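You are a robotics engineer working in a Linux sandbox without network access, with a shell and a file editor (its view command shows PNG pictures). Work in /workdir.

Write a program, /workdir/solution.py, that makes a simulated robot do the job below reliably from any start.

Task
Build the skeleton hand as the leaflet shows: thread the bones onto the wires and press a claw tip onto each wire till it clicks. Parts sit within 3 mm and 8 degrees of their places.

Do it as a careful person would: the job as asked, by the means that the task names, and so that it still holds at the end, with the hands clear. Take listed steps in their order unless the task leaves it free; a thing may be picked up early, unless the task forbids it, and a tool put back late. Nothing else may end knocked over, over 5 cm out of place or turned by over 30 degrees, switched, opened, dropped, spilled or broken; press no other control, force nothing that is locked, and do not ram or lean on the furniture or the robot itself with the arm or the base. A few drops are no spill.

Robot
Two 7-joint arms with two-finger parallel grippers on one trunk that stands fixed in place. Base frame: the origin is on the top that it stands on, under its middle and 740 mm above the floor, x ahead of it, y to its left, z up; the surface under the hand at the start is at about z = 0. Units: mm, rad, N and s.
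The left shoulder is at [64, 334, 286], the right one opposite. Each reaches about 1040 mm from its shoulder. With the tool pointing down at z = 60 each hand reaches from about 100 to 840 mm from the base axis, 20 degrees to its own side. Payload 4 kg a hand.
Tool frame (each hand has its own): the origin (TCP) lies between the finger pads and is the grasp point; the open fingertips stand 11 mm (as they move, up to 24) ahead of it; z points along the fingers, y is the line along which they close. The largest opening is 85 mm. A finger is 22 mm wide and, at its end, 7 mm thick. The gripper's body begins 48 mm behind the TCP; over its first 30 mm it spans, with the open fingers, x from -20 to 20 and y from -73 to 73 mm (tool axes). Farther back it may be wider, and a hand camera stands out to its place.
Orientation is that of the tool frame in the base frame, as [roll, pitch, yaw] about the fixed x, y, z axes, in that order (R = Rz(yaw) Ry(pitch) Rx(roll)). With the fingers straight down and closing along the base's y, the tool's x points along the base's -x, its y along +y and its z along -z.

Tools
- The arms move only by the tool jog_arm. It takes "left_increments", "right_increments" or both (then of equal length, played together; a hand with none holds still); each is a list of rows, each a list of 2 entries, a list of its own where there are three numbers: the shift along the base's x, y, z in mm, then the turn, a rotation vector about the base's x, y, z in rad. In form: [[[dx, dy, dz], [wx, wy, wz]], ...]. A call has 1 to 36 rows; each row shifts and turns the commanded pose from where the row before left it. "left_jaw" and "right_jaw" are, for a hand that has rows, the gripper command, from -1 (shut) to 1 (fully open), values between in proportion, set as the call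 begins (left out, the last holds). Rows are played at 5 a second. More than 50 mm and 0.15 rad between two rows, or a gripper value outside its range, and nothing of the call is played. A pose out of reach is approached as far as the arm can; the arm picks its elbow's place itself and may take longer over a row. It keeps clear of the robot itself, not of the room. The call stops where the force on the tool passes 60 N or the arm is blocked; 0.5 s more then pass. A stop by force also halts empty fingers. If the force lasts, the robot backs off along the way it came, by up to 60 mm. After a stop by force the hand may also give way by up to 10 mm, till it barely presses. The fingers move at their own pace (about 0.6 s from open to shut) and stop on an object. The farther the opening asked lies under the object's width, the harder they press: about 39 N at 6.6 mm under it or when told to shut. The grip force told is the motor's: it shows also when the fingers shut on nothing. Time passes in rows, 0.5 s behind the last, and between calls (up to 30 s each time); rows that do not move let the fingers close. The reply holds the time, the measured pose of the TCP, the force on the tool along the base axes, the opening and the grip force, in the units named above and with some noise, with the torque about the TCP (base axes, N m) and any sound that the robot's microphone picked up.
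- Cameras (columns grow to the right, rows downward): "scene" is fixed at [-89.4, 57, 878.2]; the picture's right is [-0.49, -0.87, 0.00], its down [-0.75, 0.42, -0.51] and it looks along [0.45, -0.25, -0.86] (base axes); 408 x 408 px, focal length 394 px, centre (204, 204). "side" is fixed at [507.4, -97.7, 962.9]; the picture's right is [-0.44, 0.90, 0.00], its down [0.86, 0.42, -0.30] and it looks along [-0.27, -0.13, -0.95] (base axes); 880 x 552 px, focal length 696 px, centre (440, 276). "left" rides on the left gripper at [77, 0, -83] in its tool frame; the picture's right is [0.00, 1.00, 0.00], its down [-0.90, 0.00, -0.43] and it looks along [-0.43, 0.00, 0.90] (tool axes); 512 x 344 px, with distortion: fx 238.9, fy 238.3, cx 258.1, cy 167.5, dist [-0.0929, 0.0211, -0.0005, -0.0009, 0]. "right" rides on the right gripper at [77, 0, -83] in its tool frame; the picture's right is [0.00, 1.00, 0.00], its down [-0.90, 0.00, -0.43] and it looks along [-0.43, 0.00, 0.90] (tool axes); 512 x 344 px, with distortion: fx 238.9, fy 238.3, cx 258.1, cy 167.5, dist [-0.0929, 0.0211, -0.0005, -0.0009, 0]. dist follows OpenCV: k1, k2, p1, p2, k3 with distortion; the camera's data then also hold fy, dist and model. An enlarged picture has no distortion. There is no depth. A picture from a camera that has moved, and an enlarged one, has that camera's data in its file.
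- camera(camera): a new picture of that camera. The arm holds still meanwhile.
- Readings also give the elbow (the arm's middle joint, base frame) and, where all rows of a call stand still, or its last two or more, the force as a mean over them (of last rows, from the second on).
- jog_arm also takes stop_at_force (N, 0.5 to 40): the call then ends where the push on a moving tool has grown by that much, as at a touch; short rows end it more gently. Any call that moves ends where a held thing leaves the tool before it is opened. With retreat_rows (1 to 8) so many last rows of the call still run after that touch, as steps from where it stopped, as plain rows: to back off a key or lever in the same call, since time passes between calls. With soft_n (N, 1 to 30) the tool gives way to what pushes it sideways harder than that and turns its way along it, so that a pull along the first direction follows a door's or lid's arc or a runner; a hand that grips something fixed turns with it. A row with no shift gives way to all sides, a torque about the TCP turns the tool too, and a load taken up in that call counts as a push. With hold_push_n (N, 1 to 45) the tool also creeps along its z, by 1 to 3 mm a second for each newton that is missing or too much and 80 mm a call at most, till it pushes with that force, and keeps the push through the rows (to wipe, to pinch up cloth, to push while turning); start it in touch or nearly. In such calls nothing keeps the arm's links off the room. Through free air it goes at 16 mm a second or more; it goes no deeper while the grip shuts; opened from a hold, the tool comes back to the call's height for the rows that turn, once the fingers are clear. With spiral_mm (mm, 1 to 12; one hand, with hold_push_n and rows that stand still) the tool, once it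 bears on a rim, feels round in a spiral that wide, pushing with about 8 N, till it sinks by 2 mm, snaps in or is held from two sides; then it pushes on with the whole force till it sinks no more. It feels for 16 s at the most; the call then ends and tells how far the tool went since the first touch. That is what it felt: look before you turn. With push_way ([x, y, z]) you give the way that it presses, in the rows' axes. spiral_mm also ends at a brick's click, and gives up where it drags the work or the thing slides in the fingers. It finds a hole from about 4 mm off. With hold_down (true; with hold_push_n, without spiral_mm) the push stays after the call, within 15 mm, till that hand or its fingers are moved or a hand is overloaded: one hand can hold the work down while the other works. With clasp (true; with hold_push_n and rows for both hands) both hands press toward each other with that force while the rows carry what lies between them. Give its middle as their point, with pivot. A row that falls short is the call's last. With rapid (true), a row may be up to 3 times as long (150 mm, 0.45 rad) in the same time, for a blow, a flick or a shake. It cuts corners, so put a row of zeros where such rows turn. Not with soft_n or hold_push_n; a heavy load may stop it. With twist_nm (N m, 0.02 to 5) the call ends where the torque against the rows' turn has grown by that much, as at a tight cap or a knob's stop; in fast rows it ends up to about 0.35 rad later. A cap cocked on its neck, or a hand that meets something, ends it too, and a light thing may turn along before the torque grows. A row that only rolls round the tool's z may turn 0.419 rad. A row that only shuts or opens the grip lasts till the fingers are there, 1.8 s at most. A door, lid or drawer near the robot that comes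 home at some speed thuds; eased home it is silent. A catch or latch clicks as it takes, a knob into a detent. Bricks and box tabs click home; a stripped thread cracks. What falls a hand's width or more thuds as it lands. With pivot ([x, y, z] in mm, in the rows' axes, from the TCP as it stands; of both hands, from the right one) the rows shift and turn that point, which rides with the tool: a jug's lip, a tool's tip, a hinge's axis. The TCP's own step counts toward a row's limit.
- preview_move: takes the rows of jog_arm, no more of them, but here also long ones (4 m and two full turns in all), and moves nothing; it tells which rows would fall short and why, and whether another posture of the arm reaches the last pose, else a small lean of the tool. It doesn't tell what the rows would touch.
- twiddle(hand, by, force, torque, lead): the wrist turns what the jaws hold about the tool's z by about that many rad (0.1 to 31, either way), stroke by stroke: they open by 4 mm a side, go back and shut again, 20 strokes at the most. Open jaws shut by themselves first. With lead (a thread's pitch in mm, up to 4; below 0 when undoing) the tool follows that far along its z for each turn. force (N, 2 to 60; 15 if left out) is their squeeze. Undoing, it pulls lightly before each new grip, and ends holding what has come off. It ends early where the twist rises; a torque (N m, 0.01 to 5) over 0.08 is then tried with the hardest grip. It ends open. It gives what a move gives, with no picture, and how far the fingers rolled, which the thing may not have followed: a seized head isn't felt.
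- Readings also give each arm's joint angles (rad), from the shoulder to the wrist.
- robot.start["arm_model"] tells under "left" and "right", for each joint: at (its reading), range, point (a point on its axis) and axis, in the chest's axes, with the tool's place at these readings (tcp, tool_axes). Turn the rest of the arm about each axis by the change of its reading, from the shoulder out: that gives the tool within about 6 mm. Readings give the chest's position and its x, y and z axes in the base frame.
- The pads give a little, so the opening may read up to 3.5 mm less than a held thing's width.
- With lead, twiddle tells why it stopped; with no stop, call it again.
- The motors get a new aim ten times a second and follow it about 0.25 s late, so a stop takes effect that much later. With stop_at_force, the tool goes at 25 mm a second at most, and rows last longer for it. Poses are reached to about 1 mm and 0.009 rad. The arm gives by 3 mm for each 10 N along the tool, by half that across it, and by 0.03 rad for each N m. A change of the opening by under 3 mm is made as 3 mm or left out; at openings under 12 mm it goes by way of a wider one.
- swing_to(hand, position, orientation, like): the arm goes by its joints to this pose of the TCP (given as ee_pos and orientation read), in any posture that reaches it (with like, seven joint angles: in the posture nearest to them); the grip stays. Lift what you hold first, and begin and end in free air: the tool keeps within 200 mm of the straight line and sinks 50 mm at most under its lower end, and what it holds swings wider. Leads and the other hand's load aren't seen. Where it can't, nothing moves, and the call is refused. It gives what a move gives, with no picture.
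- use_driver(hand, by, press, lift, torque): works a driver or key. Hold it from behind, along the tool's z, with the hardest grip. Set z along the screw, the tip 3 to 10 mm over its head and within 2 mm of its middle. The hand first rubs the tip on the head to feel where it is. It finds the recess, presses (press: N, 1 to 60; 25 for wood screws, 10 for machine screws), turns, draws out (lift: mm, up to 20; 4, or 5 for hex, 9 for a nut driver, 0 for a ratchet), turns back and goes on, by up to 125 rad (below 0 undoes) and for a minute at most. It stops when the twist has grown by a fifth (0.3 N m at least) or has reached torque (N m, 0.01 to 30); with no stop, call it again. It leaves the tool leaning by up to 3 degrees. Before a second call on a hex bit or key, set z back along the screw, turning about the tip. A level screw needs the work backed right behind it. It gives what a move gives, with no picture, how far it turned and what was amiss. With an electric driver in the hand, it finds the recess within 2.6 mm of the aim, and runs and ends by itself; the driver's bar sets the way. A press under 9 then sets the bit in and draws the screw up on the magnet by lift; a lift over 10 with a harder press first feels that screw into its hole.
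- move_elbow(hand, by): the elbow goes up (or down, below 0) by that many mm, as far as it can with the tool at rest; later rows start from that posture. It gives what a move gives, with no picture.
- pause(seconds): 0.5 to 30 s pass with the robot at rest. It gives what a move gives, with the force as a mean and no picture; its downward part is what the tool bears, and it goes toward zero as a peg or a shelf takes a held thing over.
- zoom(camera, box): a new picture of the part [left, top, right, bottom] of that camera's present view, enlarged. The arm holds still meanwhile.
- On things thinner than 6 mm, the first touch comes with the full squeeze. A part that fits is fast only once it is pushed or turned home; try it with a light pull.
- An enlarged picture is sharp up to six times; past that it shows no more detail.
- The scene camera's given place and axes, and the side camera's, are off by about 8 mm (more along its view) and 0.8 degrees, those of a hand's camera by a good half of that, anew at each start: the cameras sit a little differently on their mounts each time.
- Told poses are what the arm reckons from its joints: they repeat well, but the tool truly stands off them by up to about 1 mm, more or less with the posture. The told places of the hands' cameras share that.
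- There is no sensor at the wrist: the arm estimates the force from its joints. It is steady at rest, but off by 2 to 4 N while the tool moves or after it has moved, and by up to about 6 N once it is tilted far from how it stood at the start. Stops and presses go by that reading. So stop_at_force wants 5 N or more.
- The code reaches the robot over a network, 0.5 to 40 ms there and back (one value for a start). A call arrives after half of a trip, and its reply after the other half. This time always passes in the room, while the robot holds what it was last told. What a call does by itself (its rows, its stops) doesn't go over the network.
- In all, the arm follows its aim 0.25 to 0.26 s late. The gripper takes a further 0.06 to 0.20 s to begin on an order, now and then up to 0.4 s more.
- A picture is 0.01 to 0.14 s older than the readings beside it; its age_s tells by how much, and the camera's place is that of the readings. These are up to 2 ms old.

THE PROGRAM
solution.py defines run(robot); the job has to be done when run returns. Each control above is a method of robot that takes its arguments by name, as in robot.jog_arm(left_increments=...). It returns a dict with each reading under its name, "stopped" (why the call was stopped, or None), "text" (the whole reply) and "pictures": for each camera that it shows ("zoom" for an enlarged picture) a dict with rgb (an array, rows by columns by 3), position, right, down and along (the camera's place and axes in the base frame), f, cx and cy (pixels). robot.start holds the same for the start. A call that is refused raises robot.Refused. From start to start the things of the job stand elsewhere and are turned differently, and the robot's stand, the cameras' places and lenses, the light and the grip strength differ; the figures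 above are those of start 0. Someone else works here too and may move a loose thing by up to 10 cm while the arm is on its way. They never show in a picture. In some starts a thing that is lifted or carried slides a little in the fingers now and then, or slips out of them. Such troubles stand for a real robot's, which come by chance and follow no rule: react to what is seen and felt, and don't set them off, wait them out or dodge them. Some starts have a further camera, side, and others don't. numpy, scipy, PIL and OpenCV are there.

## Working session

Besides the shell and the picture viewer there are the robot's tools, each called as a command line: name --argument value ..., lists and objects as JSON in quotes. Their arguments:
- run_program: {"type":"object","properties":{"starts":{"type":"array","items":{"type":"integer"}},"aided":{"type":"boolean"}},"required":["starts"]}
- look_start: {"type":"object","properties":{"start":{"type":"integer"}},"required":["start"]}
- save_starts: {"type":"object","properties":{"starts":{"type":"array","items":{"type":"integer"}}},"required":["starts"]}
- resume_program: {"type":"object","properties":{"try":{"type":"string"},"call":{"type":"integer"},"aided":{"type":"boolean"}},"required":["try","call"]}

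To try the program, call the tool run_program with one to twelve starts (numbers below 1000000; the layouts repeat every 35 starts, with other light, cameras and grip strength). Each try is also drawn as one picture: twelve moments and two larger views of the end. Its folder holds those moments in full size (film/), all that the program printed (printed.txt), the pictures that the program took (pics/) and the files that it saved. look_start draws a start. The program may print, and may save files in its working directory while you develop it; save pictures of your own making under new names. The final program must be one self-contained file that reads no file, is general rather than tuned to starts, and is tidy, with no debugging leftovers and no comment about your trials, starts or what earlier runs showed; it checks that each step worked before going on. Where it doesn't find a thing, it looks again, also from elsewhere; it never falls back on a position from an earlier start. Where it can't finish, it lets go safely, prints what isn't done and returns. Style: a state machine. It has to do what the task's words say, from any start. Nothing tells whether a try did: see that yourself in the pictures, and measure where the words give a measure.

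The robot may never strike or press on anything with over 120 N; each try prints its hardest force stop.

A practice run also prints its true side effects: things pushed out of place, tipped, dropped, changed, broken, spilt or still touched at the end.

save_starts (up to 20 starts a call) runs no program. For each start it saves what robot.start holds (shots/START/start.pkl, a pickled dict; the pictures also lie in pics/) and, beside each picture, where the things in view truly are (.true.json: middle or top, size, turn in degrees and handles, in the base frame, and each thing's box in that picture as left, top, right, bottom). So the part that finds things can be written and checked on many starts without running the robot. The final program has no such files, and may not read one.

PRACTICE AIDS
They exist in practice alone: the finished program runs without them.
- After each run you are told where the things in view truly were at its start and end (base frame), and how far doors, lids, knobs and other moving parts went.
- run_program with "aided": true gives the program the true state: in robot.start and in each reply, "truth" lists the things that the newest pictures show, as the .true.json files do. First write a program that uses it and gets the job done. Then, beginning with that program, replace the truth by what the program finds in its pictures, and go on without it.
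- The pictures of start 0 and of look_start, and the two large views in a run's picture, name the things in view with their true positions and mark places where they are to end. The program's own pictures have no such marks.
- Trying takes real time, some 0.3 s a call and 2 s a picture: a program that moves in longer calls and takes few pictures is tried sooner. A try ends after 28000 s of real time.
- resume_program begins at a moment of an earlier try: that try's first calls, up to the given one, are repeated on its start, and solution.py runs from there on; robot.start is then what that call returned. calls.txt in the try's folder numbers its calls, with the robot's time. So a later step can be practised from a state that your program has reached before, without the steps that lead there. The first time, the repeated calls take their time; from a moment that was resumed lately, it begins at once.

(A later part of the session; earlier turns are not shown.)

```bash
cd /workdir && cat src/g_plans.py
```

```text
# ------------------------------------------------------------------ choosing grips and places

LEAST_TILT, MOST_TILT, STAND_LEAN = np.radians([-45, 55, 10])
FLOOR_GAP, POINT_DIP, NUDGE_HEIGHT = 0.6, 2.5, 2.5
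HOVER = 48.0
CLEAR_OPENING = 33.0
LEAST_DEPTH = 22.0
SIDE_LOOKS = ((-29.0, 29.0), (0.0, 56.0), (-56.0, 0.0))
PURPOSES = ("mount", "stand", "lay", "span", "shift", "nudge")
SETTINGS_DOWN = {"mount": ("stand", "lay", "leave"), "stand": ("stand", "lay", "leave"),
                 "lay": ("lay", "stand", "leave"), "shift": ("lay", "stand", "leave"), "span": ("leave",)}
GRIP_TABLE = np.dtype([("tcp", float, 3), ("tool", float, (3, 3)), ("merit", float), ("width", float)])

Grip = collections.namedtuple("Grip", "hand tcp tool opening purpose stroke", defaults=[None])
Mounting = collections.namedtuple("Mounting", "merit tool tilt sides")


def righting_tilt(axis):
    """The tool's tilt that sets upright what lies along an axis of the tool frame."""
    return np.arctan2(axis[0], -axis[2])


def lowest_corner(tool):
    """How far the lower corner of the fingertips lies under the TCP."""
    return PAD_HALF_WIDTH * abs(tool[..., 2, 0]) - PAD_FRONT * tool[..., 2, 2]


def tcp_over(place, low, tool):
    """The TCP that brings the fingertips over a place, with their lower corner at the height `low`."""
    return (place - PAD_FRONT * tool[..., 2]) * LEVEL + (low + lowest_corner(tool))[..., None] * UP


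def grip_table(tcp, tool, merit, width):
    grips = np.zeros(len(tcp), GRIP_TABLE)
    grips["tcp"], grips["tool"], grips["merit"], grips["width"] = tcp, tool, merit, width
    return grips


def upright_grips(part, tilt):
    """Grips from above on a standing part."""
    yaw, height = lattice(circle(24), [4.0, 6.0] if part.kind is CLAW else [2.6, 10.5, 16.5]).T
    front, tools = part.place + (height[:, None] - part.kind.foot + 4 * abs(tilt)) * UP, tool_axes(yaw, tilt)
    return grip_table(front - PAD_FRONT * tools[:, :, 2], tools, -height / 3, 2 * part.kind.radius)


def cross_grips(part, to_stand):
    """Grips across a part's rim at any tilt: such as can stand it up, or any."""
    tables, skin = [np.zeros(0, GRIP_TABLE)], part.skin()[::3]
    ends = [part.axis] if part.kind is CLAW or part.stands else [part.axis, -part.axis]
    tilts = np.radians([55, 50, 45, 40, 35, 20, 10, 0, -10, -20, -35, -40, -45])
    for axis, flip, tilt in itertools.product(ends, circle(16 if part.stands else 2), tilts):
        yaw = azimuth(axis) + flip
        tool = tool_axes(yaw, tilt)
        upright = righting_tilt(axis @ tool)
        lean = upright - np.clip(upright, LEAST_TILT, MOST_TILT)
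        if to_stand and abs(lean) > STAND_LEAN:
            continue
        rim = part.place + np.linspace(*part.kind.rim, 5)[:, None] * axis
        lows = np.unique(np.maximum(rim[2, 2] - np.arange(3, 17, 1.5), part.bottom() + FLOOR_GAP))
        along, low = lattice(np.arange(-16, 16.1, 0.8), lows).T
        tcp = tcp_over(rim[2] + along[:, None] * heading(yaw), low, tool)
        on_pad = (rim - tcp[:, None]) @ tool
        hold = np.minimum(PAD_HALF_WIDTH - abs(on_pad[..., 0]), PAD_FRONT - on_pad[..., 2]).max(1)
        merit, good = np.minimum(hold, 6.5) - 2 * abs(tilt) - 0.02 * abs(along), hold > 2.4
        if to_stand:
            stood = tool_axes(0.0, upright - lean)
            up = tool @ stood[2]
            drop = (skin @ up).min() - tcp @ up + lowest_corner(stood)
            merit, good = merit - 8 * abs(lean) - 0.8 * np.maximum(drop - 1.2, 0) - abs(upright), good & (drop < 5)
        grips = grip_table(tcp, tool, merit, 2 * part.kind.radius)[good]
        tables.append(grips[np.argsort(-grips["merit"])[:5 if part.stands else 50:2]])
    return np.concatenate(tables)


def spanning_grips(part):
    """Grips from end to end on a lying part, which need no room beside it."""
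    along, is_claw = azimuth(part.axis), part.kind is CLAW
    ends = (part.skin() - part.place) @ heading(along)
    tilts = [0.0] if is_claw else [0, -0.25, 0.25, -0.5, 0.5]
    yaw, tilt, aside = lattice(along + circle(2) + np.pi / 2, tilts, np.arange(-6, 7, 3.0)).T
    middle, tools = part.place + (ends.max() + ends.min()) / 2 * heading(along), tool_axes(yaw, tilt)
    tcp = tcp_over(middle + aside[:, None] * heading(yaw), part.bottom() + FLOOR_GAP, tools)
    return grip_table(tcp, tools, -0.3 * abs(aside) - 4 * abs(tilt), np.ptp(ends))


def shifting_grips(part):
    """Grips that only serve to take a lying part out of a tight place: askew, shallow, or where it is thin."""
    tables, skin = [], part.skin()[::2]
    stations = np.arange(-8.7, 22, 4.35) if part.kind is CLAW else np.linspace(-1, 1, 7) * part.kind.rim[0]
    thinness = part.kind.radius - np.interp(stations, *part.kind.profile.T)
    stations = part.place + stations[:, None] * part.axis
    lows = part.bottom() + np.array([FLOOR_GAP, 3.5, 6.5])
    station, along, low = lattice(range(len(stations)), np.arange(-9, 10, 3.0), lows).T
    skews, tilts = np.radians([0, 15, -15, 30, -30, 45, -45]), np.radians([0, 12, -12, 28, -28])
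    for flip, skew, tilt in itertools.product(circle(2), skews, tilts):
        yaw = azimuth(part.axis) + flip + skew
        tool = tool_axes(yaw, tilt)
        tcp = tcp_over(stations[station.astype(int)] + along[:, None] * heading(yaw), low, tool)
        on_pad, between = (stations - tcp[:, None]) @ tool, (skin - tcp[:, None]) @ tool
        hold = np.sort(np.minimum(PAD_HALF_WIDTH - 2.5 - abs(on_pad[..., 0]), PAD_FRONT - on_pad[..., 2]))[:, -2]
        across = np.where(abs(between[..., 0]) < PAD_HALF_WIDTH + 3 + 20 * abs(tilt), between[..., 1], 0)
        tcp += (across.max(1) + across.min(1))[:, None] / 2 * tool[:, 1]
        merit = 1.5 * np.minimum(hold, 4) - 6 * abs(skew) - 3 * abs(tilt) - 0.15 * abs(along)
        merit -= 0.8 * np.where(abs(on_pad[..., 0]) < PAD_HALF_WIDTH, thinness, 9).min(1)
        tables.append(grip_table(tcp, tool, merit, np.ptp(across, axis=1))[hold > 1.8])
    return np.concatenate(tables)


def grips_for(purpose, part, mounting):
    """A table of the grips on a part that suit a purpose."""
    if purpose == "stand":
        return cross_grips(part, to_stand=True)
    if purpose == "mount" and part.stands and mounting:
        return upright_grips(part, mounting.tilt)
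    if purpose == "mount" or part.stands:
        return np.zeros(0, GRIP_TABLE)
    if purpose == "lay":
        return cross_grips(part, to_stand=False)
    return spanning_grips(part) if purpose == "span" else shifting_grips(part)


class Bench:
    """What is known of the bench, and what the arms can do on it."""

    def __init__(self, arms):
        self.arms = arms
        self.walls, self.leaflets = (590.0, -415.0), None
        self.boards = self.clutter = self.palm = None
        self.parts, self.known_mountings = [], {}
        self.shunned = {hand: [] for hand in HANDS}

    @property
    def bounds(self):
        """The least and the greatest x and y at which a part may lie."""
        return (20, self.walls[1] + 22), (self.walls[0] - 22, 600)

    def room(self, hand, heights, other_joints=None):
        other = self.arms[HANDS[hand == HANDS[0]]]
        for arm in self.arms.values():
            raise_disc(heights, arm.shoulder, 48, 345)
        q = PARKED * other.signs if other_joints is None else other_joints
        return Room(self.arms[hand], heights, self.walls, other.capsules(q), self.shunned[hand])

    def heights(self, without=None, clutter=True):
        """The height map; until the bench has been looked over, one that is higher than anything on it."""
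        if self.palm is None:
            return np.where(MAP_X > 370, 275, 205).astype(np.float32)
        heights = np.max([self.leaflets, self.boards, self.clutter * clutter], axis=0)
        for body in self.parts + [self.palm]:
            if body is not without:
                heights_of(body, heights)
        return heights

    def heights_round(self, wire):
        """The heights of all but one wire and what is on it."""
        return self.heights() * (np.hypot(MAP_X - self.palm.tip(wire)[0], MAP_Y - self.palm.tip(wire)[1]) > 21)

    def near(self, place, but=None):
        bodies = self.parts + [self.palm]
        return [body for body in bodies if body is not but and np.linalg.norm(body.place - place) < 180]

    def is_on_peg(self, part):
        return part.stands and part.bottom() > BOARD_TOP / 2 and self.boards[cells(part.place)] > 0

    def rested(self, part):
        """A part in the nearest pose in which it could be at rest."""
        axis, droop = part.axis, -CLAW_DROOP * (part.kind is CLAW)
        if axis[2] > 0.96:
            axis = UP
        elif abs(np.arcsin(axis[2]) - droop) < 0.12:
            axis = heading(azimuth(axis), droop)
        rested = Part(part.kind, part.place, axis)
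        under = np.maximum(self.boards, heights_of(self.palm))[cells(rested.skin())]
        sink = min(rested.bottom() - np.r_[0, np.intersect1d(under, (BOARD_TOP, PALM_BASE[2]))], key=abs)
        rested.place[2] -= sink * (abs(sink) < 6.5)
        return rested

    def mountings(self, hand, wire):
        """The ways in which a hand can work over a wire, the best first."""
        whereabouts = tuple(np.round(np.r_[self.palm.place[:2] / 5, self.palm.yaw * 20]))
        key = hand, wire, tuple(self.palm.stacks), whereabouts, len(self.shunned[hand])
        if key not in self.known_mountings:
            room = self.room(hand, self.heights_round(wire))
            flip, skew, tilt = lattice([0, np.pi], [0, -0.25, 0.25, -0.55, 0.55, -0.85, 0.85], [0, -0.2, 0.2]).T
            tools = tool_axes(self.palm.yaw + flip + skew, tilt)
            low = self.palm.tip(wire) - (LEAST_DEPTH - 3) * UP - PAD_FRONT * tools[:, :, 2]
            rise = self.clear_height() + 45 - low[0, 2]
            ease = room.ease(low, tools, CLEAR_OPENING, rise, 2)
            found = []
            for sides in SIDE_LOOKS:
                looks = [room.ease(low + rise * UP + side * tools[:, :, 1], tools, 20) for side in sides]
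                least = np.min([ease] + looks, axis=0)
                merit = np.minimum(least, 0.4) - 0.6 * abs(skew) - 2 * abs(tilt) - 0.002 * abs(sum(sides))
                found += [Mounting(merit[i], tools[i], tilt[i], sides) for i in np.flatnonzero(least > 0.04)]
            self.known_mountings[key] = sorted(found, key=lambda mounting: -mounting.merit)
        return self.known_mountings[key]

    def clear_height(self):
        """The height of the palm with all that is on it."""
        return max(max(self.palm.seat(wire)[2], self.palm.tip(wire)[2]) for wire in range(len(FINGERS)))

    def clearance(self, heights, places):
        """How far places lie from the nearest thing."""
        free = (heights == 0) & (MAP_X < self.walls[0] - 40) & (MAP_Y > self.walls[1] + 60)
        return CELL * cv2.distanceTransform(free.astype(np.uint8), cv2.DIST_L2, 5)[cells(places)]

    def spots(self, heights, origin):
        """Free places on the bench top, first those that are roomy and lie on the way from an origin to the palm."""
        spots = lattice(np.arange(130, 600, 22.0), np.arange(-648, 460, 22.0), [0.0])
        clearance = self.clearance(heights, spots)
        merit = np.minimum(clearance, 65) - 0.15 * np.maximum(260 - spots[:, 0], 0)
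        merit -= np.linalg.norm(spots - self.palm.place, axis=1) / 18 + np.linalg.norm(spots - origin, axis=1) / 9
        order = np.argsort(-merit)
        return spots[order[clearance[order] > 34]]

    def setting_down(self, hand, part, held, purpose, wire):
        """The tool's pose to 'stand' or 'lay' a part where the next step can take it, or to 'leave' it; or None."""
        tilt = righting_tilt(held.axes[:, 2]) * (purpose != "leave")
        if purpose == "lay":
            tilt -= np.sign(tilt) * (np.pi / 2 + CLAW_DROOP * (held.kind is CLAW))
        opening = np.ptp(held.skin()[:, 1]) + 15
        if not LEAST_TILT - 2 * STAND_LEAN < tilt < MOST_TILT + 2 * STAND_LEAN:
            return None
        tools = tool_axes(circle(16), np.clip(tilt, LEAST_TILT, MOST_TILT))
        offsets = max(lowest_corner(tools[0]), -(held.skin() @ tools[0, 2]).min()) * UP - tools @ held.place * LEVEL
        heights = self.heights(part)
        rooms = {name: self.room(name, heights) for name in HANDS}
        takers = [name for name in HANDS if purpose != "stand" or self.mountings(name, wire)]
        spots = self.spots(heights, part.place)
        for batch in (spots[i:i + 30] for i in range(0, min(len(spots), 600), 30)):
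            tcp, tool = (batch[:, None] + offsets).reshape(-1, 3), np.tile(tools, (len(batch), 1, 1))
            ease = rooms[hand].ease(tcp + 2 * UP, tool, max(opening, CLEAR_OPENING), HOVER, 6).reshape(len(batch), -1)
            if ease.max() < 0.1:
                continue
            place = np.repeat(batch, len(tools), axis=0)
            if purpose == "stand":
                after = place + 28 * UP, tool_axes(np.tile(circle(16), len(batch)))
            else:
                tool_after = tool_axes(azimuth(tool @ held.axes[:, 2]), MOST_TILT)
                after = place + 12 * UP - PAD_FRONT * tool_after[:, :, 2], tool_after
            if purpose != "leave":
                then = [rooms[name].ease(*after, 40, HOVER, 8) - 0.1 * (name != hand) for name in takers]
                then = np.max(then + [0 * tcp[:, 0]], 0).reshape(ease.shape)
                ease = np.minimum(ease, np.sort(then)[:, -4, None] if purpose == "stand" else then)
            if ease.max() >= 0.1:
                merit = np.where(ease < 0.1, -9, np.minimum(ease, 0.45))
                best = np.argmax(merit - 0.006 * np.arange(len(batch))[:, None])
                return tcp[best], tool[best]
        return None

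    def nudging(self, hand, part, clutter):
        """The best stroke by which the shut fingertips can push a part to where it has more room; or None.

        They go close over what the part lies on, or else high enough to start from above a board's edge.
        """
        heights, skin = self.heights(part, clutter), part.skin()[::7]
        lows = np.unique(np.maximum(part.bottom() + NUDGE_HEIGHT, [0, BOARD_TOP + 1]))
        way, length, quarter, tilt, aside, low = lattice(circle(24), [26.0, 45.0, 70.0, 105.0], circle(4),
                                                         [0, -0.3, 0.3], [0, -6, 6, -12, 12], lows).T
        ahead, across, tools = heading(way), heading(way + np.pi / 2), tool_axes(way + quarter, tilt)
        strokes = length[:, None] * ahead
        buried = np.array([(heights[cells(skin + share * strokes[:, None])] > skin[:, 2] + 1).mean(1)
                           for share in np.linspace(0, 1, 8)])
        clearance = np.minimum(self.clearance(heights, part.place + np.vstack([np.zeros(3), strokes])), 42)
        tips = finger_skin(0)[finger_skin(0)[:, 2] > 6] @ np.swapaxes(tools, 1, 2)
        height = low - tips[..., 2].min(1)
        met = abs(across @ (skin - part.place).T - aside[:, None]) < PAD_HALF_WIDTH + 3
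        behind = dot(tips, ahead[:, None]).max(1) + (met * (ahead @ (part.place - skin).T)).max(1) + 2
        tcp = (part.place - behind[:, None] * ahead + aside[:, None] * across) * LEVEL + height[:, None] * UP
        merit = clearance[1:] - 0.1 * length - 6 * abs(tilt) - 0.5 * abs(aside) + 3 * abs(np.sin(quarter)) - 0.4 * low
        merit += 3 * np.sin(part.failures * (way + 1)) - 8 * (part.kind is CLAW) * (ahead @ part.axis < -0.7)
        room, good = self.room(hand, heights), np.flatnonzero(buried.max(0) < buried[0] + 0.04)
        for share in np.linspace(0, 1, 6):
            if len(good):
                ease = room.ease(tcp[good] + share * strokes[good], tools[good], 0, HOVER)
                merit[good] += 4 * np.minimum(ease, 0.3)
                good = good[ease > 0.03]
        best = max(good, key=merit.__getitem__, default=None)
        return None if best is None else Grip(hand, tcp[best], tools[best], 0, "nudge", strokes[best])

    def grip(self, hand, part, purpose, wire, posture=None, clutter=True):
        """The best grip by which a hand can take a part for one of the PURPOSES; or None."""
        if purpose == "nudge":
            return self.nudging(hand, part, clutter)
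        mounting = next(iter(self.mountings(hand, wire)), None)
        grips = grips_for(purpose, part, mounting)
        if not len(grips):
            return None
        room = self.room(hand, self.heights(part, clutter))
        floor = min(self.boards[cells(part.place)], BOARD_TOP) if part.bottom() > BOARD_TOP / 2 else 0
        grips["tcp"][:, 2] = np.maximum(grips["tcp"][:, 2], floor + FLOOR_GAP + lowest_corner(grips["tool"]))
        ease = room.ease(grips["tcp"], grips["tool"], grips["width"], HOVER)
        grips, ease = grips[ease > 0.03], ease[ease > 0.03]
        if not len(grips):
            return None
        tcp, tools, merit, width = (grips[column] for column in GRIP_TABLE.names)
        openings, roominess = np.zeros((2, len(grips)))
        for level, (extra, spare) in enumerate(((7, 0), (11, 0), (15, 0), (15, 4)), 1):
            fits = np.flatnonzero(roominess == level - 1)
            if len(fits):
                fits = fits[room.ease(tcp[fits], tools[fits], width[fits] + extra, 0, spare) > 0]
                openings[fits], roominess[fits] = width[fits] + extra, level
        variety = np.sin(int(part.failures) * (azimuth(tools[:, :, 1]) - 0.6))
        merit = merit + 1.2 * roominess + 8 * np.minimum(ease, 0.35) + 1.5 * variety
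        if posture is None and mounting:
            posture = room.arm.posture(self.palm.tip(wire) + 40 * UP, mounting.tool)
        if posture is not None:
            merit -= 0.4 * abs(room.arm.inverse(tcp, tools)[0] - posture).max(1)
        tried = set()
        for best in np.argsort(-merit):
            tilt = round(tools[best, 2, 0], 2)
            if roominess[best] and tilt not in tried and len(tried) < 4:
                held = part.gripped(tcp[best], tools[best])
                if purpose == "mount" or self.setting_down(hand, part, held, SETTINGS_DOWN[purpose][0], wire):
                    dip = POINT_DIP * (purpose == "span" and part.kind is CLAW)
                    return Grip(hand, tcp[best] - dip * UP, tools[best], openings[best], purpose)
                tried.add(tilt)
        return None

    def viewpoints(self, hand, target, aside, above, count, opening, posture, but=None):
        """Poses from which the hand's camera sees a point from different sides, the last one near a posture."""
        room = self.room(hand, self.heights())
        yaw, tilt, side, level, ahead = lattice(circle(12), [0, -0.35, 0.35], [-1, 1, 0], [0, 1, 2], [45, 0]).T
        tools = tool_axes(yaw, tilt)
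        rays = np.einsum("nij,nj->ni", tools, np.c_[ahead, side * aside, -above - 60 * level])
        tcp = target + rays - tools @ CAMERA_PLACE
        ease = room.ease(tcp, tools, opening, 0, 14)
        sight_lines = target + np.linspace(0.12, 1, 60)[:, None] * rays[:, None]
        blocked = self.room(hand, self.heights(but)).above(sight_lines, 8) < 0
        merit = 3 * np.minimum(ease, 0.3) + 0.6 * abs(side) - 2 * abs(tilt) - 0.5 * level + 0.004 * ahead - 3 * blocked
        q, rays = room.arm.inverse(tcp, tools)[0], unit(rays)
        merit = np.where(ease > 0.03, merit, -99) - 0.5 * abs(q - posture).max(1)
        chosen = [merit.argmax()]
        while len(chosen) < count:
            apart = np.linalg.norm(rays[:, None] - rays[chosen], axis=2).min(1)
            chosen.append(np.argmax(merit + 8 * np.minimum(apart, 0.38) - 0.4 * abs(q - q[chosen[-1]]).max(1)))
        if merit[chosen].min() < -50:
            raise Trouble("there is no place to look from")
        return [(tcp[i], tools[i]) for i in chosen[::-1]]
```

```bash
cd /workdir && cat src/f_scene.py
```

```text
# ------------------------------------------------------------------ finding things on the bench

LEAFLET_LEAN, LEAFLET_WIDTH, LEAFLET_DEPTH, LEAFLET_HEIGHT, LEAFLET_GAP = 0.577, 420.0, 200.0, 268.0, 18.0
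BOARD_TOP, PEG_TOP, DARK_THINGS_TOP = 12.0, 20.0, 15.0
BOARD_PEGS = lattice([-72.0, -24.0, 24.0, 72.0], [-24.0, 24.0])
VOXEL = 4.0
LIKELY = 0.62


class Part(Body):
    """A loose bone or claw tip, with a tally of the `failures` that it has cost and of the `fumbles` at its place."""

    def __init__(self, kind, place, axis):
        side = unit(np.cross(axis, (0.6, 0.1, 0.79)))
        super().__init__(kind.shape, place, np.c_[side, np.cross(axis, side), axis])
        self.kind, self.failures, self.fumbles = kind, 0, 0

    @property
    def axis(self):
        """The way from its foot to its head; a bone's head is its upper end."""
        return self.axes[:, 2] if self.kind is CLAW or self.axes[2, 2] >= 0 else -self.axes[:, 2]

    @property
    def stands(self):
        return self.axis[2] > 0.985

    def adopt(self, other):
        self.place, self.axes = other.place, other.axes

    def refind(self, views, play, shifts, others):
        """Fits it to some views; where that doesn't suit them well, also from places a little aside."""
        trials = []
        for shift in np.vstack([np.zeros(3), shifts]):
            part = Part(self.kind, self.place + shift, self.axes[:, 2])
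            part.fit(views, play, (5, 3, 2, 1.2, 0.8, 0.8), others)
            trials.append((agreement(part, views, others, 30) + 0.04 * (not trials), part))
            if trials[0][0] > 0.9:
                break
        self.adopt(max(trials, key=lambda trial: trial[0])[1])

    def carried(self, tcp, tool):
        """Where it is, if its present place is reckoned from a tool with this pose."""
        return Part(self.kind, tcp + tool @ self.place, tool @ self.axes[:, 2])

    def seen_from(self, tcp, tool):
        """The same part reckoned from a tool, a bone with its head toward the wrist."""
        axis = self.axes[:, 2] @ tool
        return Part(self.kind, (self.place - tcp) @ tool, axis if self.kind is CLAW or axis[2] < 0 else -axis)

    def gripped(self, tcp, tool):
        """The same part reckoned from a tool, once its jaws have centred it and turned it square."""
        axis, level = self.axes[:, 2], np.cross(tool[:, 1], UP)
        if abs(axis @ tool[:, 1]) > 0.85:
            return self.seen_from(tcp, tool)
        square = level * np.sign(axis @ level) * np.hypot(*axis[:2]) + axis[2] * UP
        centred = self.place - tool[:, 1] * ((self.place - tcp) @ tool[:, 1])
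        return Part(self.kind, centred, unit(square)).seen_from(tcp, tool)

    def skin(self):
        return self.world(self.shape.edges[:, :3])

    def bottom(self):
        return self.skin()[:, 2].min()

    def depth(self, points):
        """About how deep points lie inside it."""
        along = (points - self.place) @ self.axes[:, 2]
        out = np.linalg.norm(points - self.place - along[..., None] * self.axes[:, 2], axis=-1)
        radius = np.interp(along, *self.kind.profile.T)
        return np.min([radius - out, along + self.kind.foot, self.kind.head - along], axis=0)


class Palm(Body):
    """The palm, with the parts that are on its wires."""

    least_in_sight = 0.1

    def __init__(self, place, yaw, stacks):
        super().__init__(palm_shape(stacks), place, turn(yaw * UP))
        self.stacks = stacks

    @property
    def yaw(self):
        return azimuth(self.axes[:, 0])

    def seat(self, wire):
        """Where the next part comes to rest on a wire."""
        top = KNUCKLE_TOPS[wire] + sum(kind.length for kind in self.stacks[wire])
        return self.world(np.array([WIRE_PLACES[wire], 0, top]))

    def tip(self, wire):
        return self.world(np.array([WIRE_PLACES[wire], 0, WIRE_TIPS[wire]]))

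    def bearing(self, wire, kind):
        """The palm as it is with one more part on a wire."""
        return Palm(self.place, self.yaw, [stack + (kind,) * (i == wire) for i, stack in enumerate(self.stacks)])


def agreement(body, views, others=(), percentile=60):
    scores = [score for score in (body.likeness(view, others) for view in views) if score is not None]
    return float(np.percentile(scores, percentile)) if scores else 0.0


def fills(part, palm, view):
    """The share of the place of a part on the palm that a view shows filled with ivory."""
    place = part.paint(view, np.zeros(view.size[::-1], np.uint8), (IVORY,))
    place = (place > 0) & (view.free > 0) & (cv2.dilate(view.hidden(part, [palm]), disc(2)) == 0)
    return float(ivory(tints(view.soft[place]) - view.eye.bench).mean()) if place.sum() > 60 else 0.0


def board_follows(before, after, foot):
    """Whether two views show that the board under a part's foot has moved with the hand."""
    points = foot + lattice(*[np.arange(-60, 61, 1.0)] * 2, [0.0])
    red = [view.colours(points + shift, 0 * view.free)[:, 1].reshape(121, 121)
           for view, shift in ((before, 0), (after, 0), (after, after.tcp - before.tcp))]
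    changes = np.array([cv2.GaussianBlur(later - red[0], (0, 0), 1.5) for later in red[1:]])
    if_stayed, if_followed = np.square(changes[:, np.isfinite(changes).all(0)]).sum(1)
    return if_followed < 0.8 * if_stayed


def best_views(views, place, count):
    seeing = [view for view in views if view.shows(view.project(place + 9 * (2 * CORNERS - 1))).mean() > 0.8]
    return sorted(seeing, key=lambda view: -view.scale(place))[:count]


def mosaic(groups, points, bodies=()):
    """The median tint that the poses see at each point, looking past some bodies."""
    layers = np.full((len(groups),) + points.shape, np.nan, np.float16)
    for layer, group in zip(layers, groups):
        for view in group:
            colours = view.colours(points, cv2.dilate(view.hidden(None, bodies), disc(2)))
            np.copyto(layer, colours, where=np.isfinite(colours))
    middle = np.isfinite(layers).sum(0, keepdims=True) // 2
    median = np.take_along_axis(np.sort(layers, axis=0), np.minimum(middle, len(groups) - 1), 0)[0]
    return np.nan_to_num(median.astype(np.float32), posinf=0, neginf=0)


def find_walls(groups, leaflets):
    """The x of the wall ahead and the y of the one to the right: where the grey bench gives way to their olive."""
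    xs, ys = np.arange(60.0, 900, 5), np.arange(-900.0, -200, 5)
    light, red, yellow = np.moveaxis(mosaic(groups, lattice(xs, ys, [0.0])).reshape(len(xs), len(ys), 3), -1, 0)
    olive, grey = (yellow - red > 0.035) & (light < -0.2), (yellow - red < 0.025) & (light < 0.2) & (light != 0)
    wall = olive.astype(float) - grey
    right = ys[np.argmax(np.cumsum(wall[xs < 450].mean(0)))]
    ahead = xs[np.argmin(np.cumsum(wall[:, (ys > right) & (ys < right + 130)].mean(1) + 0.05))]
    if leaflets.any():
        backs = (MAP_X * (leaflets > 0)).max(0)
        ahead = min(ahead, np.median(backs[leaflets.max(0) >= LEAFLET_HEIGHT]) + LEAFLET_GAP)
    return max(ahead, 560), right


def leaflet_sides(groups, foot, axes, marks):
    """Where a leaflet's bright face begins and ends along its foot, from marks that lie on it."""
    alongs = np.arange(marks.max() - LEAFLET_WIDTH - 30, marks.min() + LEAFLET_WIDTH + 30, CELL)
    along, z = lattice(alongs, np.arange(12.0, LEAFLET_HEIGHT - 20, 5)).T
    light = mosaic(groups, foot + np.c_[LEAFLET_LEAN * z, along, z] @ axes.T)[:, 0].reshape(len(alongs), -1)
    paper = np.percentile(light[(alongs >= marks.min()) & (alongs <= marks.max())], 70)
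    bright = np.where(light == 0, 0, np.clip(light / max(paper, 0.1) - 0.5, -0.3, 0.5)).mean(1)
    scores = np.convolve(bright, np.ones(int(LEAFLET_WIDTH / CELL)), "valid")
    starts = alongs[:len(scores)][scores > scores.max() - 0.4]
    return min(starts[0], marks.min()) - 4, max(starts[-1] + LEAFLET_WIDTH, marks.max()) + 2


def find_leaflets(groups, cloud):
    """The heights of the leaflets, from the points found on their leaning faces."""
    heights = np.zeros(MAP_SHAPE, np.float32)
    cloud = cloud[(cloud[:, 2] > 25) & (cloud[:, 0] > 330)]
    for _ in range(4):
        if len(cloud) < 20:
            break
        foot, y = cloud[:, 0] - LEAFLET_LEAN * cloud[:, 2], cloud[:, 1]
        trials = lattice(np.linspace(0, len(cloud) - 1, 60), np.arange(-0.5, 0.5, 0.02))
        seed, skew = trials[:, 0].astype(int), trials[:, 1:]
        aside = y - y[seed, None]
        on = (abs(foot - foot[seed, None] - skew * aside) < 3.5) & (abs(aside) < LEAFLET_WIDTH)
        best = on.sum(1).argmax()
        spread = np.sort(y[on[best]])
        runs = np.split(spread, np.flatnonzero(np.diff(spread) > 75) + 1)
        low, high = max(runs, key=len)[[0, -1]]
        on = on[best] & (y >= low) & (y <= high)
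        if on.sum() < 20 or np.ptp(cloud[on, 2]) < 50:
            break
        skew, front = np.polyfit(y[on], foot[on], 1)
        foot, axes = np.array([front, 0, 0]), turn(-np.arctan(skew) * UP)
        marks = (cloud - foot) @ axes[:, 1]
        low, high = leaflet_sides(groups, foot, axes, np.percentile(marks[on], (3, 97)))
        behind, along = np.moveaxis(np.stack([MAP_X - front, MAP_Y], -1) @ axes[:2, :2], -1, 0)
        tent = (behind > -1) & (behind < LEAFLET_DEPTH) & (along > low) & (along < high)
        heights = np.maximum(heights, tent * np.minimum((behind + 2) / LEAFLET_LEAN, LEAFLET_HEIGHT)).astype(np.float32)
        cloud = cloud[(marks < low - 20) | (marks > high + 20)]
    return heights


class Votes:
    """For each small cube above the bench: the share of the views in which it looks like ivory, or black."""

    def __init__(self, views, low, high, leaflets):
        self.corner = np.r_[low, 2.0]
        axes = [np.arange(*ends, VOXEL) for ends in zip(self.corner, np.r_[high, 96])]
        points = lattice(*axes).astype(np.float32)
        free = np.flatnonzero(leaflets[cells(points)] < np.maximum(points[:, 2] - 4, 8))
        total, black, count = np.zeros((3, len(points)), np.float32)
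        for view in views:
            pixels = view.project(points[free])
            seen = view.shows(pixels)
            tint, index, seen = tints(view.soft) - view.eye.bench, view.index(pixels[seen]), free[seen]
            total[seen] += ivory(tint)[index]
            black[seen] += ramp(tint[..., 0], -0.45, -0.9)[index]
            count[seen] += 1
        shape = [len(axis) for axis in axes]
        self.share, self.black = ((votes / np.maximum(count, 2.5)).reshape(shape) for votes in (total, black))
        self.points = points.reshape(shape + [3])

    def at(self, points, black=False):
        index = np.moveaxis((points - self.corner) / VOXEL, -1, 0)
        return ndimage.map_coordinates(self.black if black else self.share, index, order=1, mode="nearest")


def find_palm(votes, views, stacks):
    """The palm, found by its row of knuckles; or None."""
    core = np.array([(x * share, 0, 38 + share * (top - 45))
                     for x, top in zip(WIRE_PLACES, KNUCKLE_TOPS) for share in (0.8, 1, 1)])
    beside = np.vstack([core + (0, 20, 0), core - (0, 20, 0), core[[2, -1]] * (1.3, 1, 1)])
    level = votes.share[:, :, int(84 / VOXEL)]
    likeliest = np.argsort(-level, axis=None)[:min(600, (level > 0.45).sum())]
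    spots = votes.points[:, :, 0].reshape(-1, 3)[likeliest] * LEVEL
    if not len(spots):
        return None
    scores = np.array([votes.at(spots[:, None] + core @ turn(yaw * UP).T).mean(1)
                       - votes.at(spots[:, None] + beside @ turn(yaw * UP).T).mean(1) for yaw in circle(120)])
    yaw, spot = np.unravel_index(scores.argmax(), scores.shape)
    views = best_views(views, spots[spot] + 70 * UP, 10)
    palms = [Palm(spots[spot] + shift * heading(circle(120)[yaw]), circle(120)[yaw] + flip, stacks)
             .fit(views, np.array([9, 9, 1, 0, 0, 0.1]), (8, 5, 3, 2, 1.5))
             for flip, shift in ((0, 0), (np.pi, 0), (np.pi, 34), (np.pi, -34), (0, 34), (0, -34))]
    palm = max(palms, key=lambda palm: agreement(palm, views))
    return palm if agreement(palm, views) > LIKELY else None


def guesses(votes, seed):
    """For each kind, standing and lying: the pose near a seed that suits the votes best."""
    grid = lattice(*[np.arange(-15, 16, 3.0)] * 2, np.arange(-27, 31, 3.0))
    for kind in KINDS:
        depth = Part(kind, np.zeros(3), UP).depth(grid)
        core = grid[(depth > 0.5) & (grid[:, 2] < kind.ivory_head)][::5]
        shell = grid[(depth < -2.5) & (depth > -6)][::13]
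        droop, rest = (-CLAW_DROOP, 9.1) if kind is CLAW else (0, kind.radius)
        for axes, height in (([UP], kind.foot), (heading(circle(24)[:24 if kind is CLAW else 12], droop), rest)):
            places = seed * LEVEL + lattice(*[np.arange(-12, 13, 4.0)] * 2, height + np.array([0, 5, BOARD_TOP]))
            trials = [Part(kind, np.zeros(3), axis) for axis in axes]
            scores = np.array([votes.at(places[:, None] + part.world(core)).mean(1)
                               - votes.at(places[:, None] + part.world(shell)).mean(1) for part in trials])
            if kind is CLAW:
                scores += 0.4 * np.array([votes.at(places + 17 * axis, black=True) for axis in axes])
            axis, place = np.unravel_index(scores.argmax(), scores.shape)
            if scores.max() > 0.15:
                yield Part(kind, places[place], axes[axis])


def find_parts(votes, views, palm, known):
    """The loose parts, other than the known ones."""
    local = (votes.points - palm.place) @ palm.axes
    votes.share[(abs(local[..., 0]) < 90) & (abs(local[..., 1]) < 18)] = 0
    for part in known:
        votes.share[part.depth(votes.points) > -4] = 0
    strength, parts = ndimage.uniform_filter(votes.share, 3)[:, :, :12], list(known)
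    for _ in range(40):
        if strength.max() < 0.45:
            break
        index = np.unravel_index(strength.argmax(), strength.shape)
        seed, near = votes.points[index], tuple(slice(max(i - 12, 0), i + 13) for i in index[:2])
        others = [body for body in parts + [palm] if np.linalg.norm(body.place - seed) < 200]
        seeing = best_views(views, seed, 10)
        trials = [part.fit(seeing, np.array([5, 5, 4, 0.2, 0.2, 0.2]), (4, 3, 2, 1.5), others)
                  for part in guesses(votes, seed)]
        scores = {part: agreement(part, seeing, others) for part in trials}
        part = max(trials, key=scores.get, default=None)
        strength[near][np.linalg.norm((votes.points[near][:, :, :12] - seed)[..., :2], axis=-1) < 9] = 0
        if part and scores[part] > LIKELY and all(other.depth(part.place) < -4 for other in parts):
            parts.append(part)
            strength[near][part.depth(votes.points[near])[:, :, :12].max(2) > -4] = 0
            votes.share[near][part.depth(votes.points[near]) > -2] = 0
    return parts[len(known):]


def plan_view(groups, height, bodies, window):
    """The tints of the map's cells at a height, with the brightness taken against a window of cells round each."""
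    rows = slice(*cells(np.array([[0.0, 0.0], [760.0, 0.0]]))[0])
    points = np.stack([MAP_X[rows], MAP_Y[rows], np.full(MAP_X[rows].shape, height)], -1).astype(np.float32)
    tint = np.zeros((3,) + MAP_SHAPE, np.float32)
    tint[:, rows] = np.moveaxis(mosaic(groups, points, bodies), -1, 0)
    tint[0, rows] -= cv2.medianBlur(np.clip(128 + 100 * tint[0, rows], 0, 255).astype(np.uint8), window) / 100 - 1.28
    return tint


def opened(mask, radius):
    return cv2.morphologyEx(mask.astype(np.uint8), cv2.MORPH_OPEN, disc(radius))


def find_boards(wood):
    """The heights of the peg boards, from the cells that look like wood."""
    boards = np.zeros(MAP_SHAPE, np.float32)
    for contour in cv2.findContours(opened(wood, 1), cv2.RETR_EXTERNAL, cv2.CHAIN_APPROX_NONE)[0]:
        corners = cv2.boxPoints(cv2.minAreaRect(contour))
        ends = MAP_CORNER + CELL * (corners[:, ::-1] + 0.5)
        short, long = sorted([ends[1] - ends[0], ends[2] - ends[1]], key=np.linalg.norm)
        if abs(np.linalg.norm(long) - 188) < 14 and abs(np.linalg.norm(short) - 90) < 12:
            paint(boards, corners + unit(corners - corners.mean(0)), BOARD_TOP)
            for peg in ends.mean(0) + BOARD_PEGS @ unit(np.array([long, short])):
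                raise_disc(boards, peg, 3, PEG_TOP)
    return boards


def find_clutter(groups, bodies, leaflets):
    """The heights of the peg boards, and of all else that lies about, taken to be about as high as it is wide."""
    light, red, yellow = plan_view(groups, BOARD_TOP, bodies, 151)
    boards = find_boards((abs(red - 0.24) < 0.08) & (abs(yellow - red) < 0.06))
    taken = np.max([heights_of(body) for body in bodies], axis=0)
    free = cv2.dilate(boards + leaflets, disc(3)) == 0
    odd = (np.hypot(red, yellow) > 0.09) | (light < -0.62) | (light > 0.3)
    odd = ndimage.binary_fill_holes(opened(odd & free & (cv2.dilate(taken, disc(2)) == 0), 1))
    labels, count = ndimage.label(odd)
    widths = 2 * CELL * np.array(ndimage.maximum(ndimage.distance_transform_edt(odd), labels, range(count + 1)))
    clutter = cv2.dilate((np.clip(1.1 * widths, 10, 70)[labels] * odd).astype(np.float32), disc(1))
    dark = (plan_view(groups, 3.0, bodies, 31)[0] < -0.25) & free & (taken == 0)
    dark = opened(ndimage.binary_fill_holes(ndimage.binary_closing(dark)) & (taken == 0), 2)
    return boards, np.maximum(clutter, cv2.erode(dark, disc(1)) * np.float32(DARK_THINGS_TOP))


def heights_of(body, heights=None):
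    """Enters a part or the palm into a height map."""
    heights = np.zeros(MAP_SHAPE, np.float32) if heights is None else heights
    if isinstance(body, Part):
        skin = body.skin()
        np.maximum.at(heights, cells(skin), skin[:, 2])
        if body.stands:
            rim_top = body.place[2] if body.kind is CLAW else skin[:, 2].max()
            raise_disc(heights, body.place, body.kind.radius - 1, rim_top)
        return heights
    local = np.stack([MAP_X - body.place[0], MAP_Y - body.place[1]], -1) @ body.axes[:2, :2]
    for half, top in ((PALM_BASE[:2] + 1, PALM_BASE[2]), ((72, 11), 76), ((32, 19), 55)):
        np.maximum(heights, top * (abs(local) < half).all(-1), out=heights, casting="unsafe")
    for wire, stack in enumerate(body.stacks):
        seat = body.seat(wire)
        raise_disc(heights, seat, 11, seat[2] - 20 * (CLAW in stack))
        raise_disc(heights, seat, 5 if CLAW in stack else 2.5, max(seat[2], body.tip(wire)[2]))
    return heights
```

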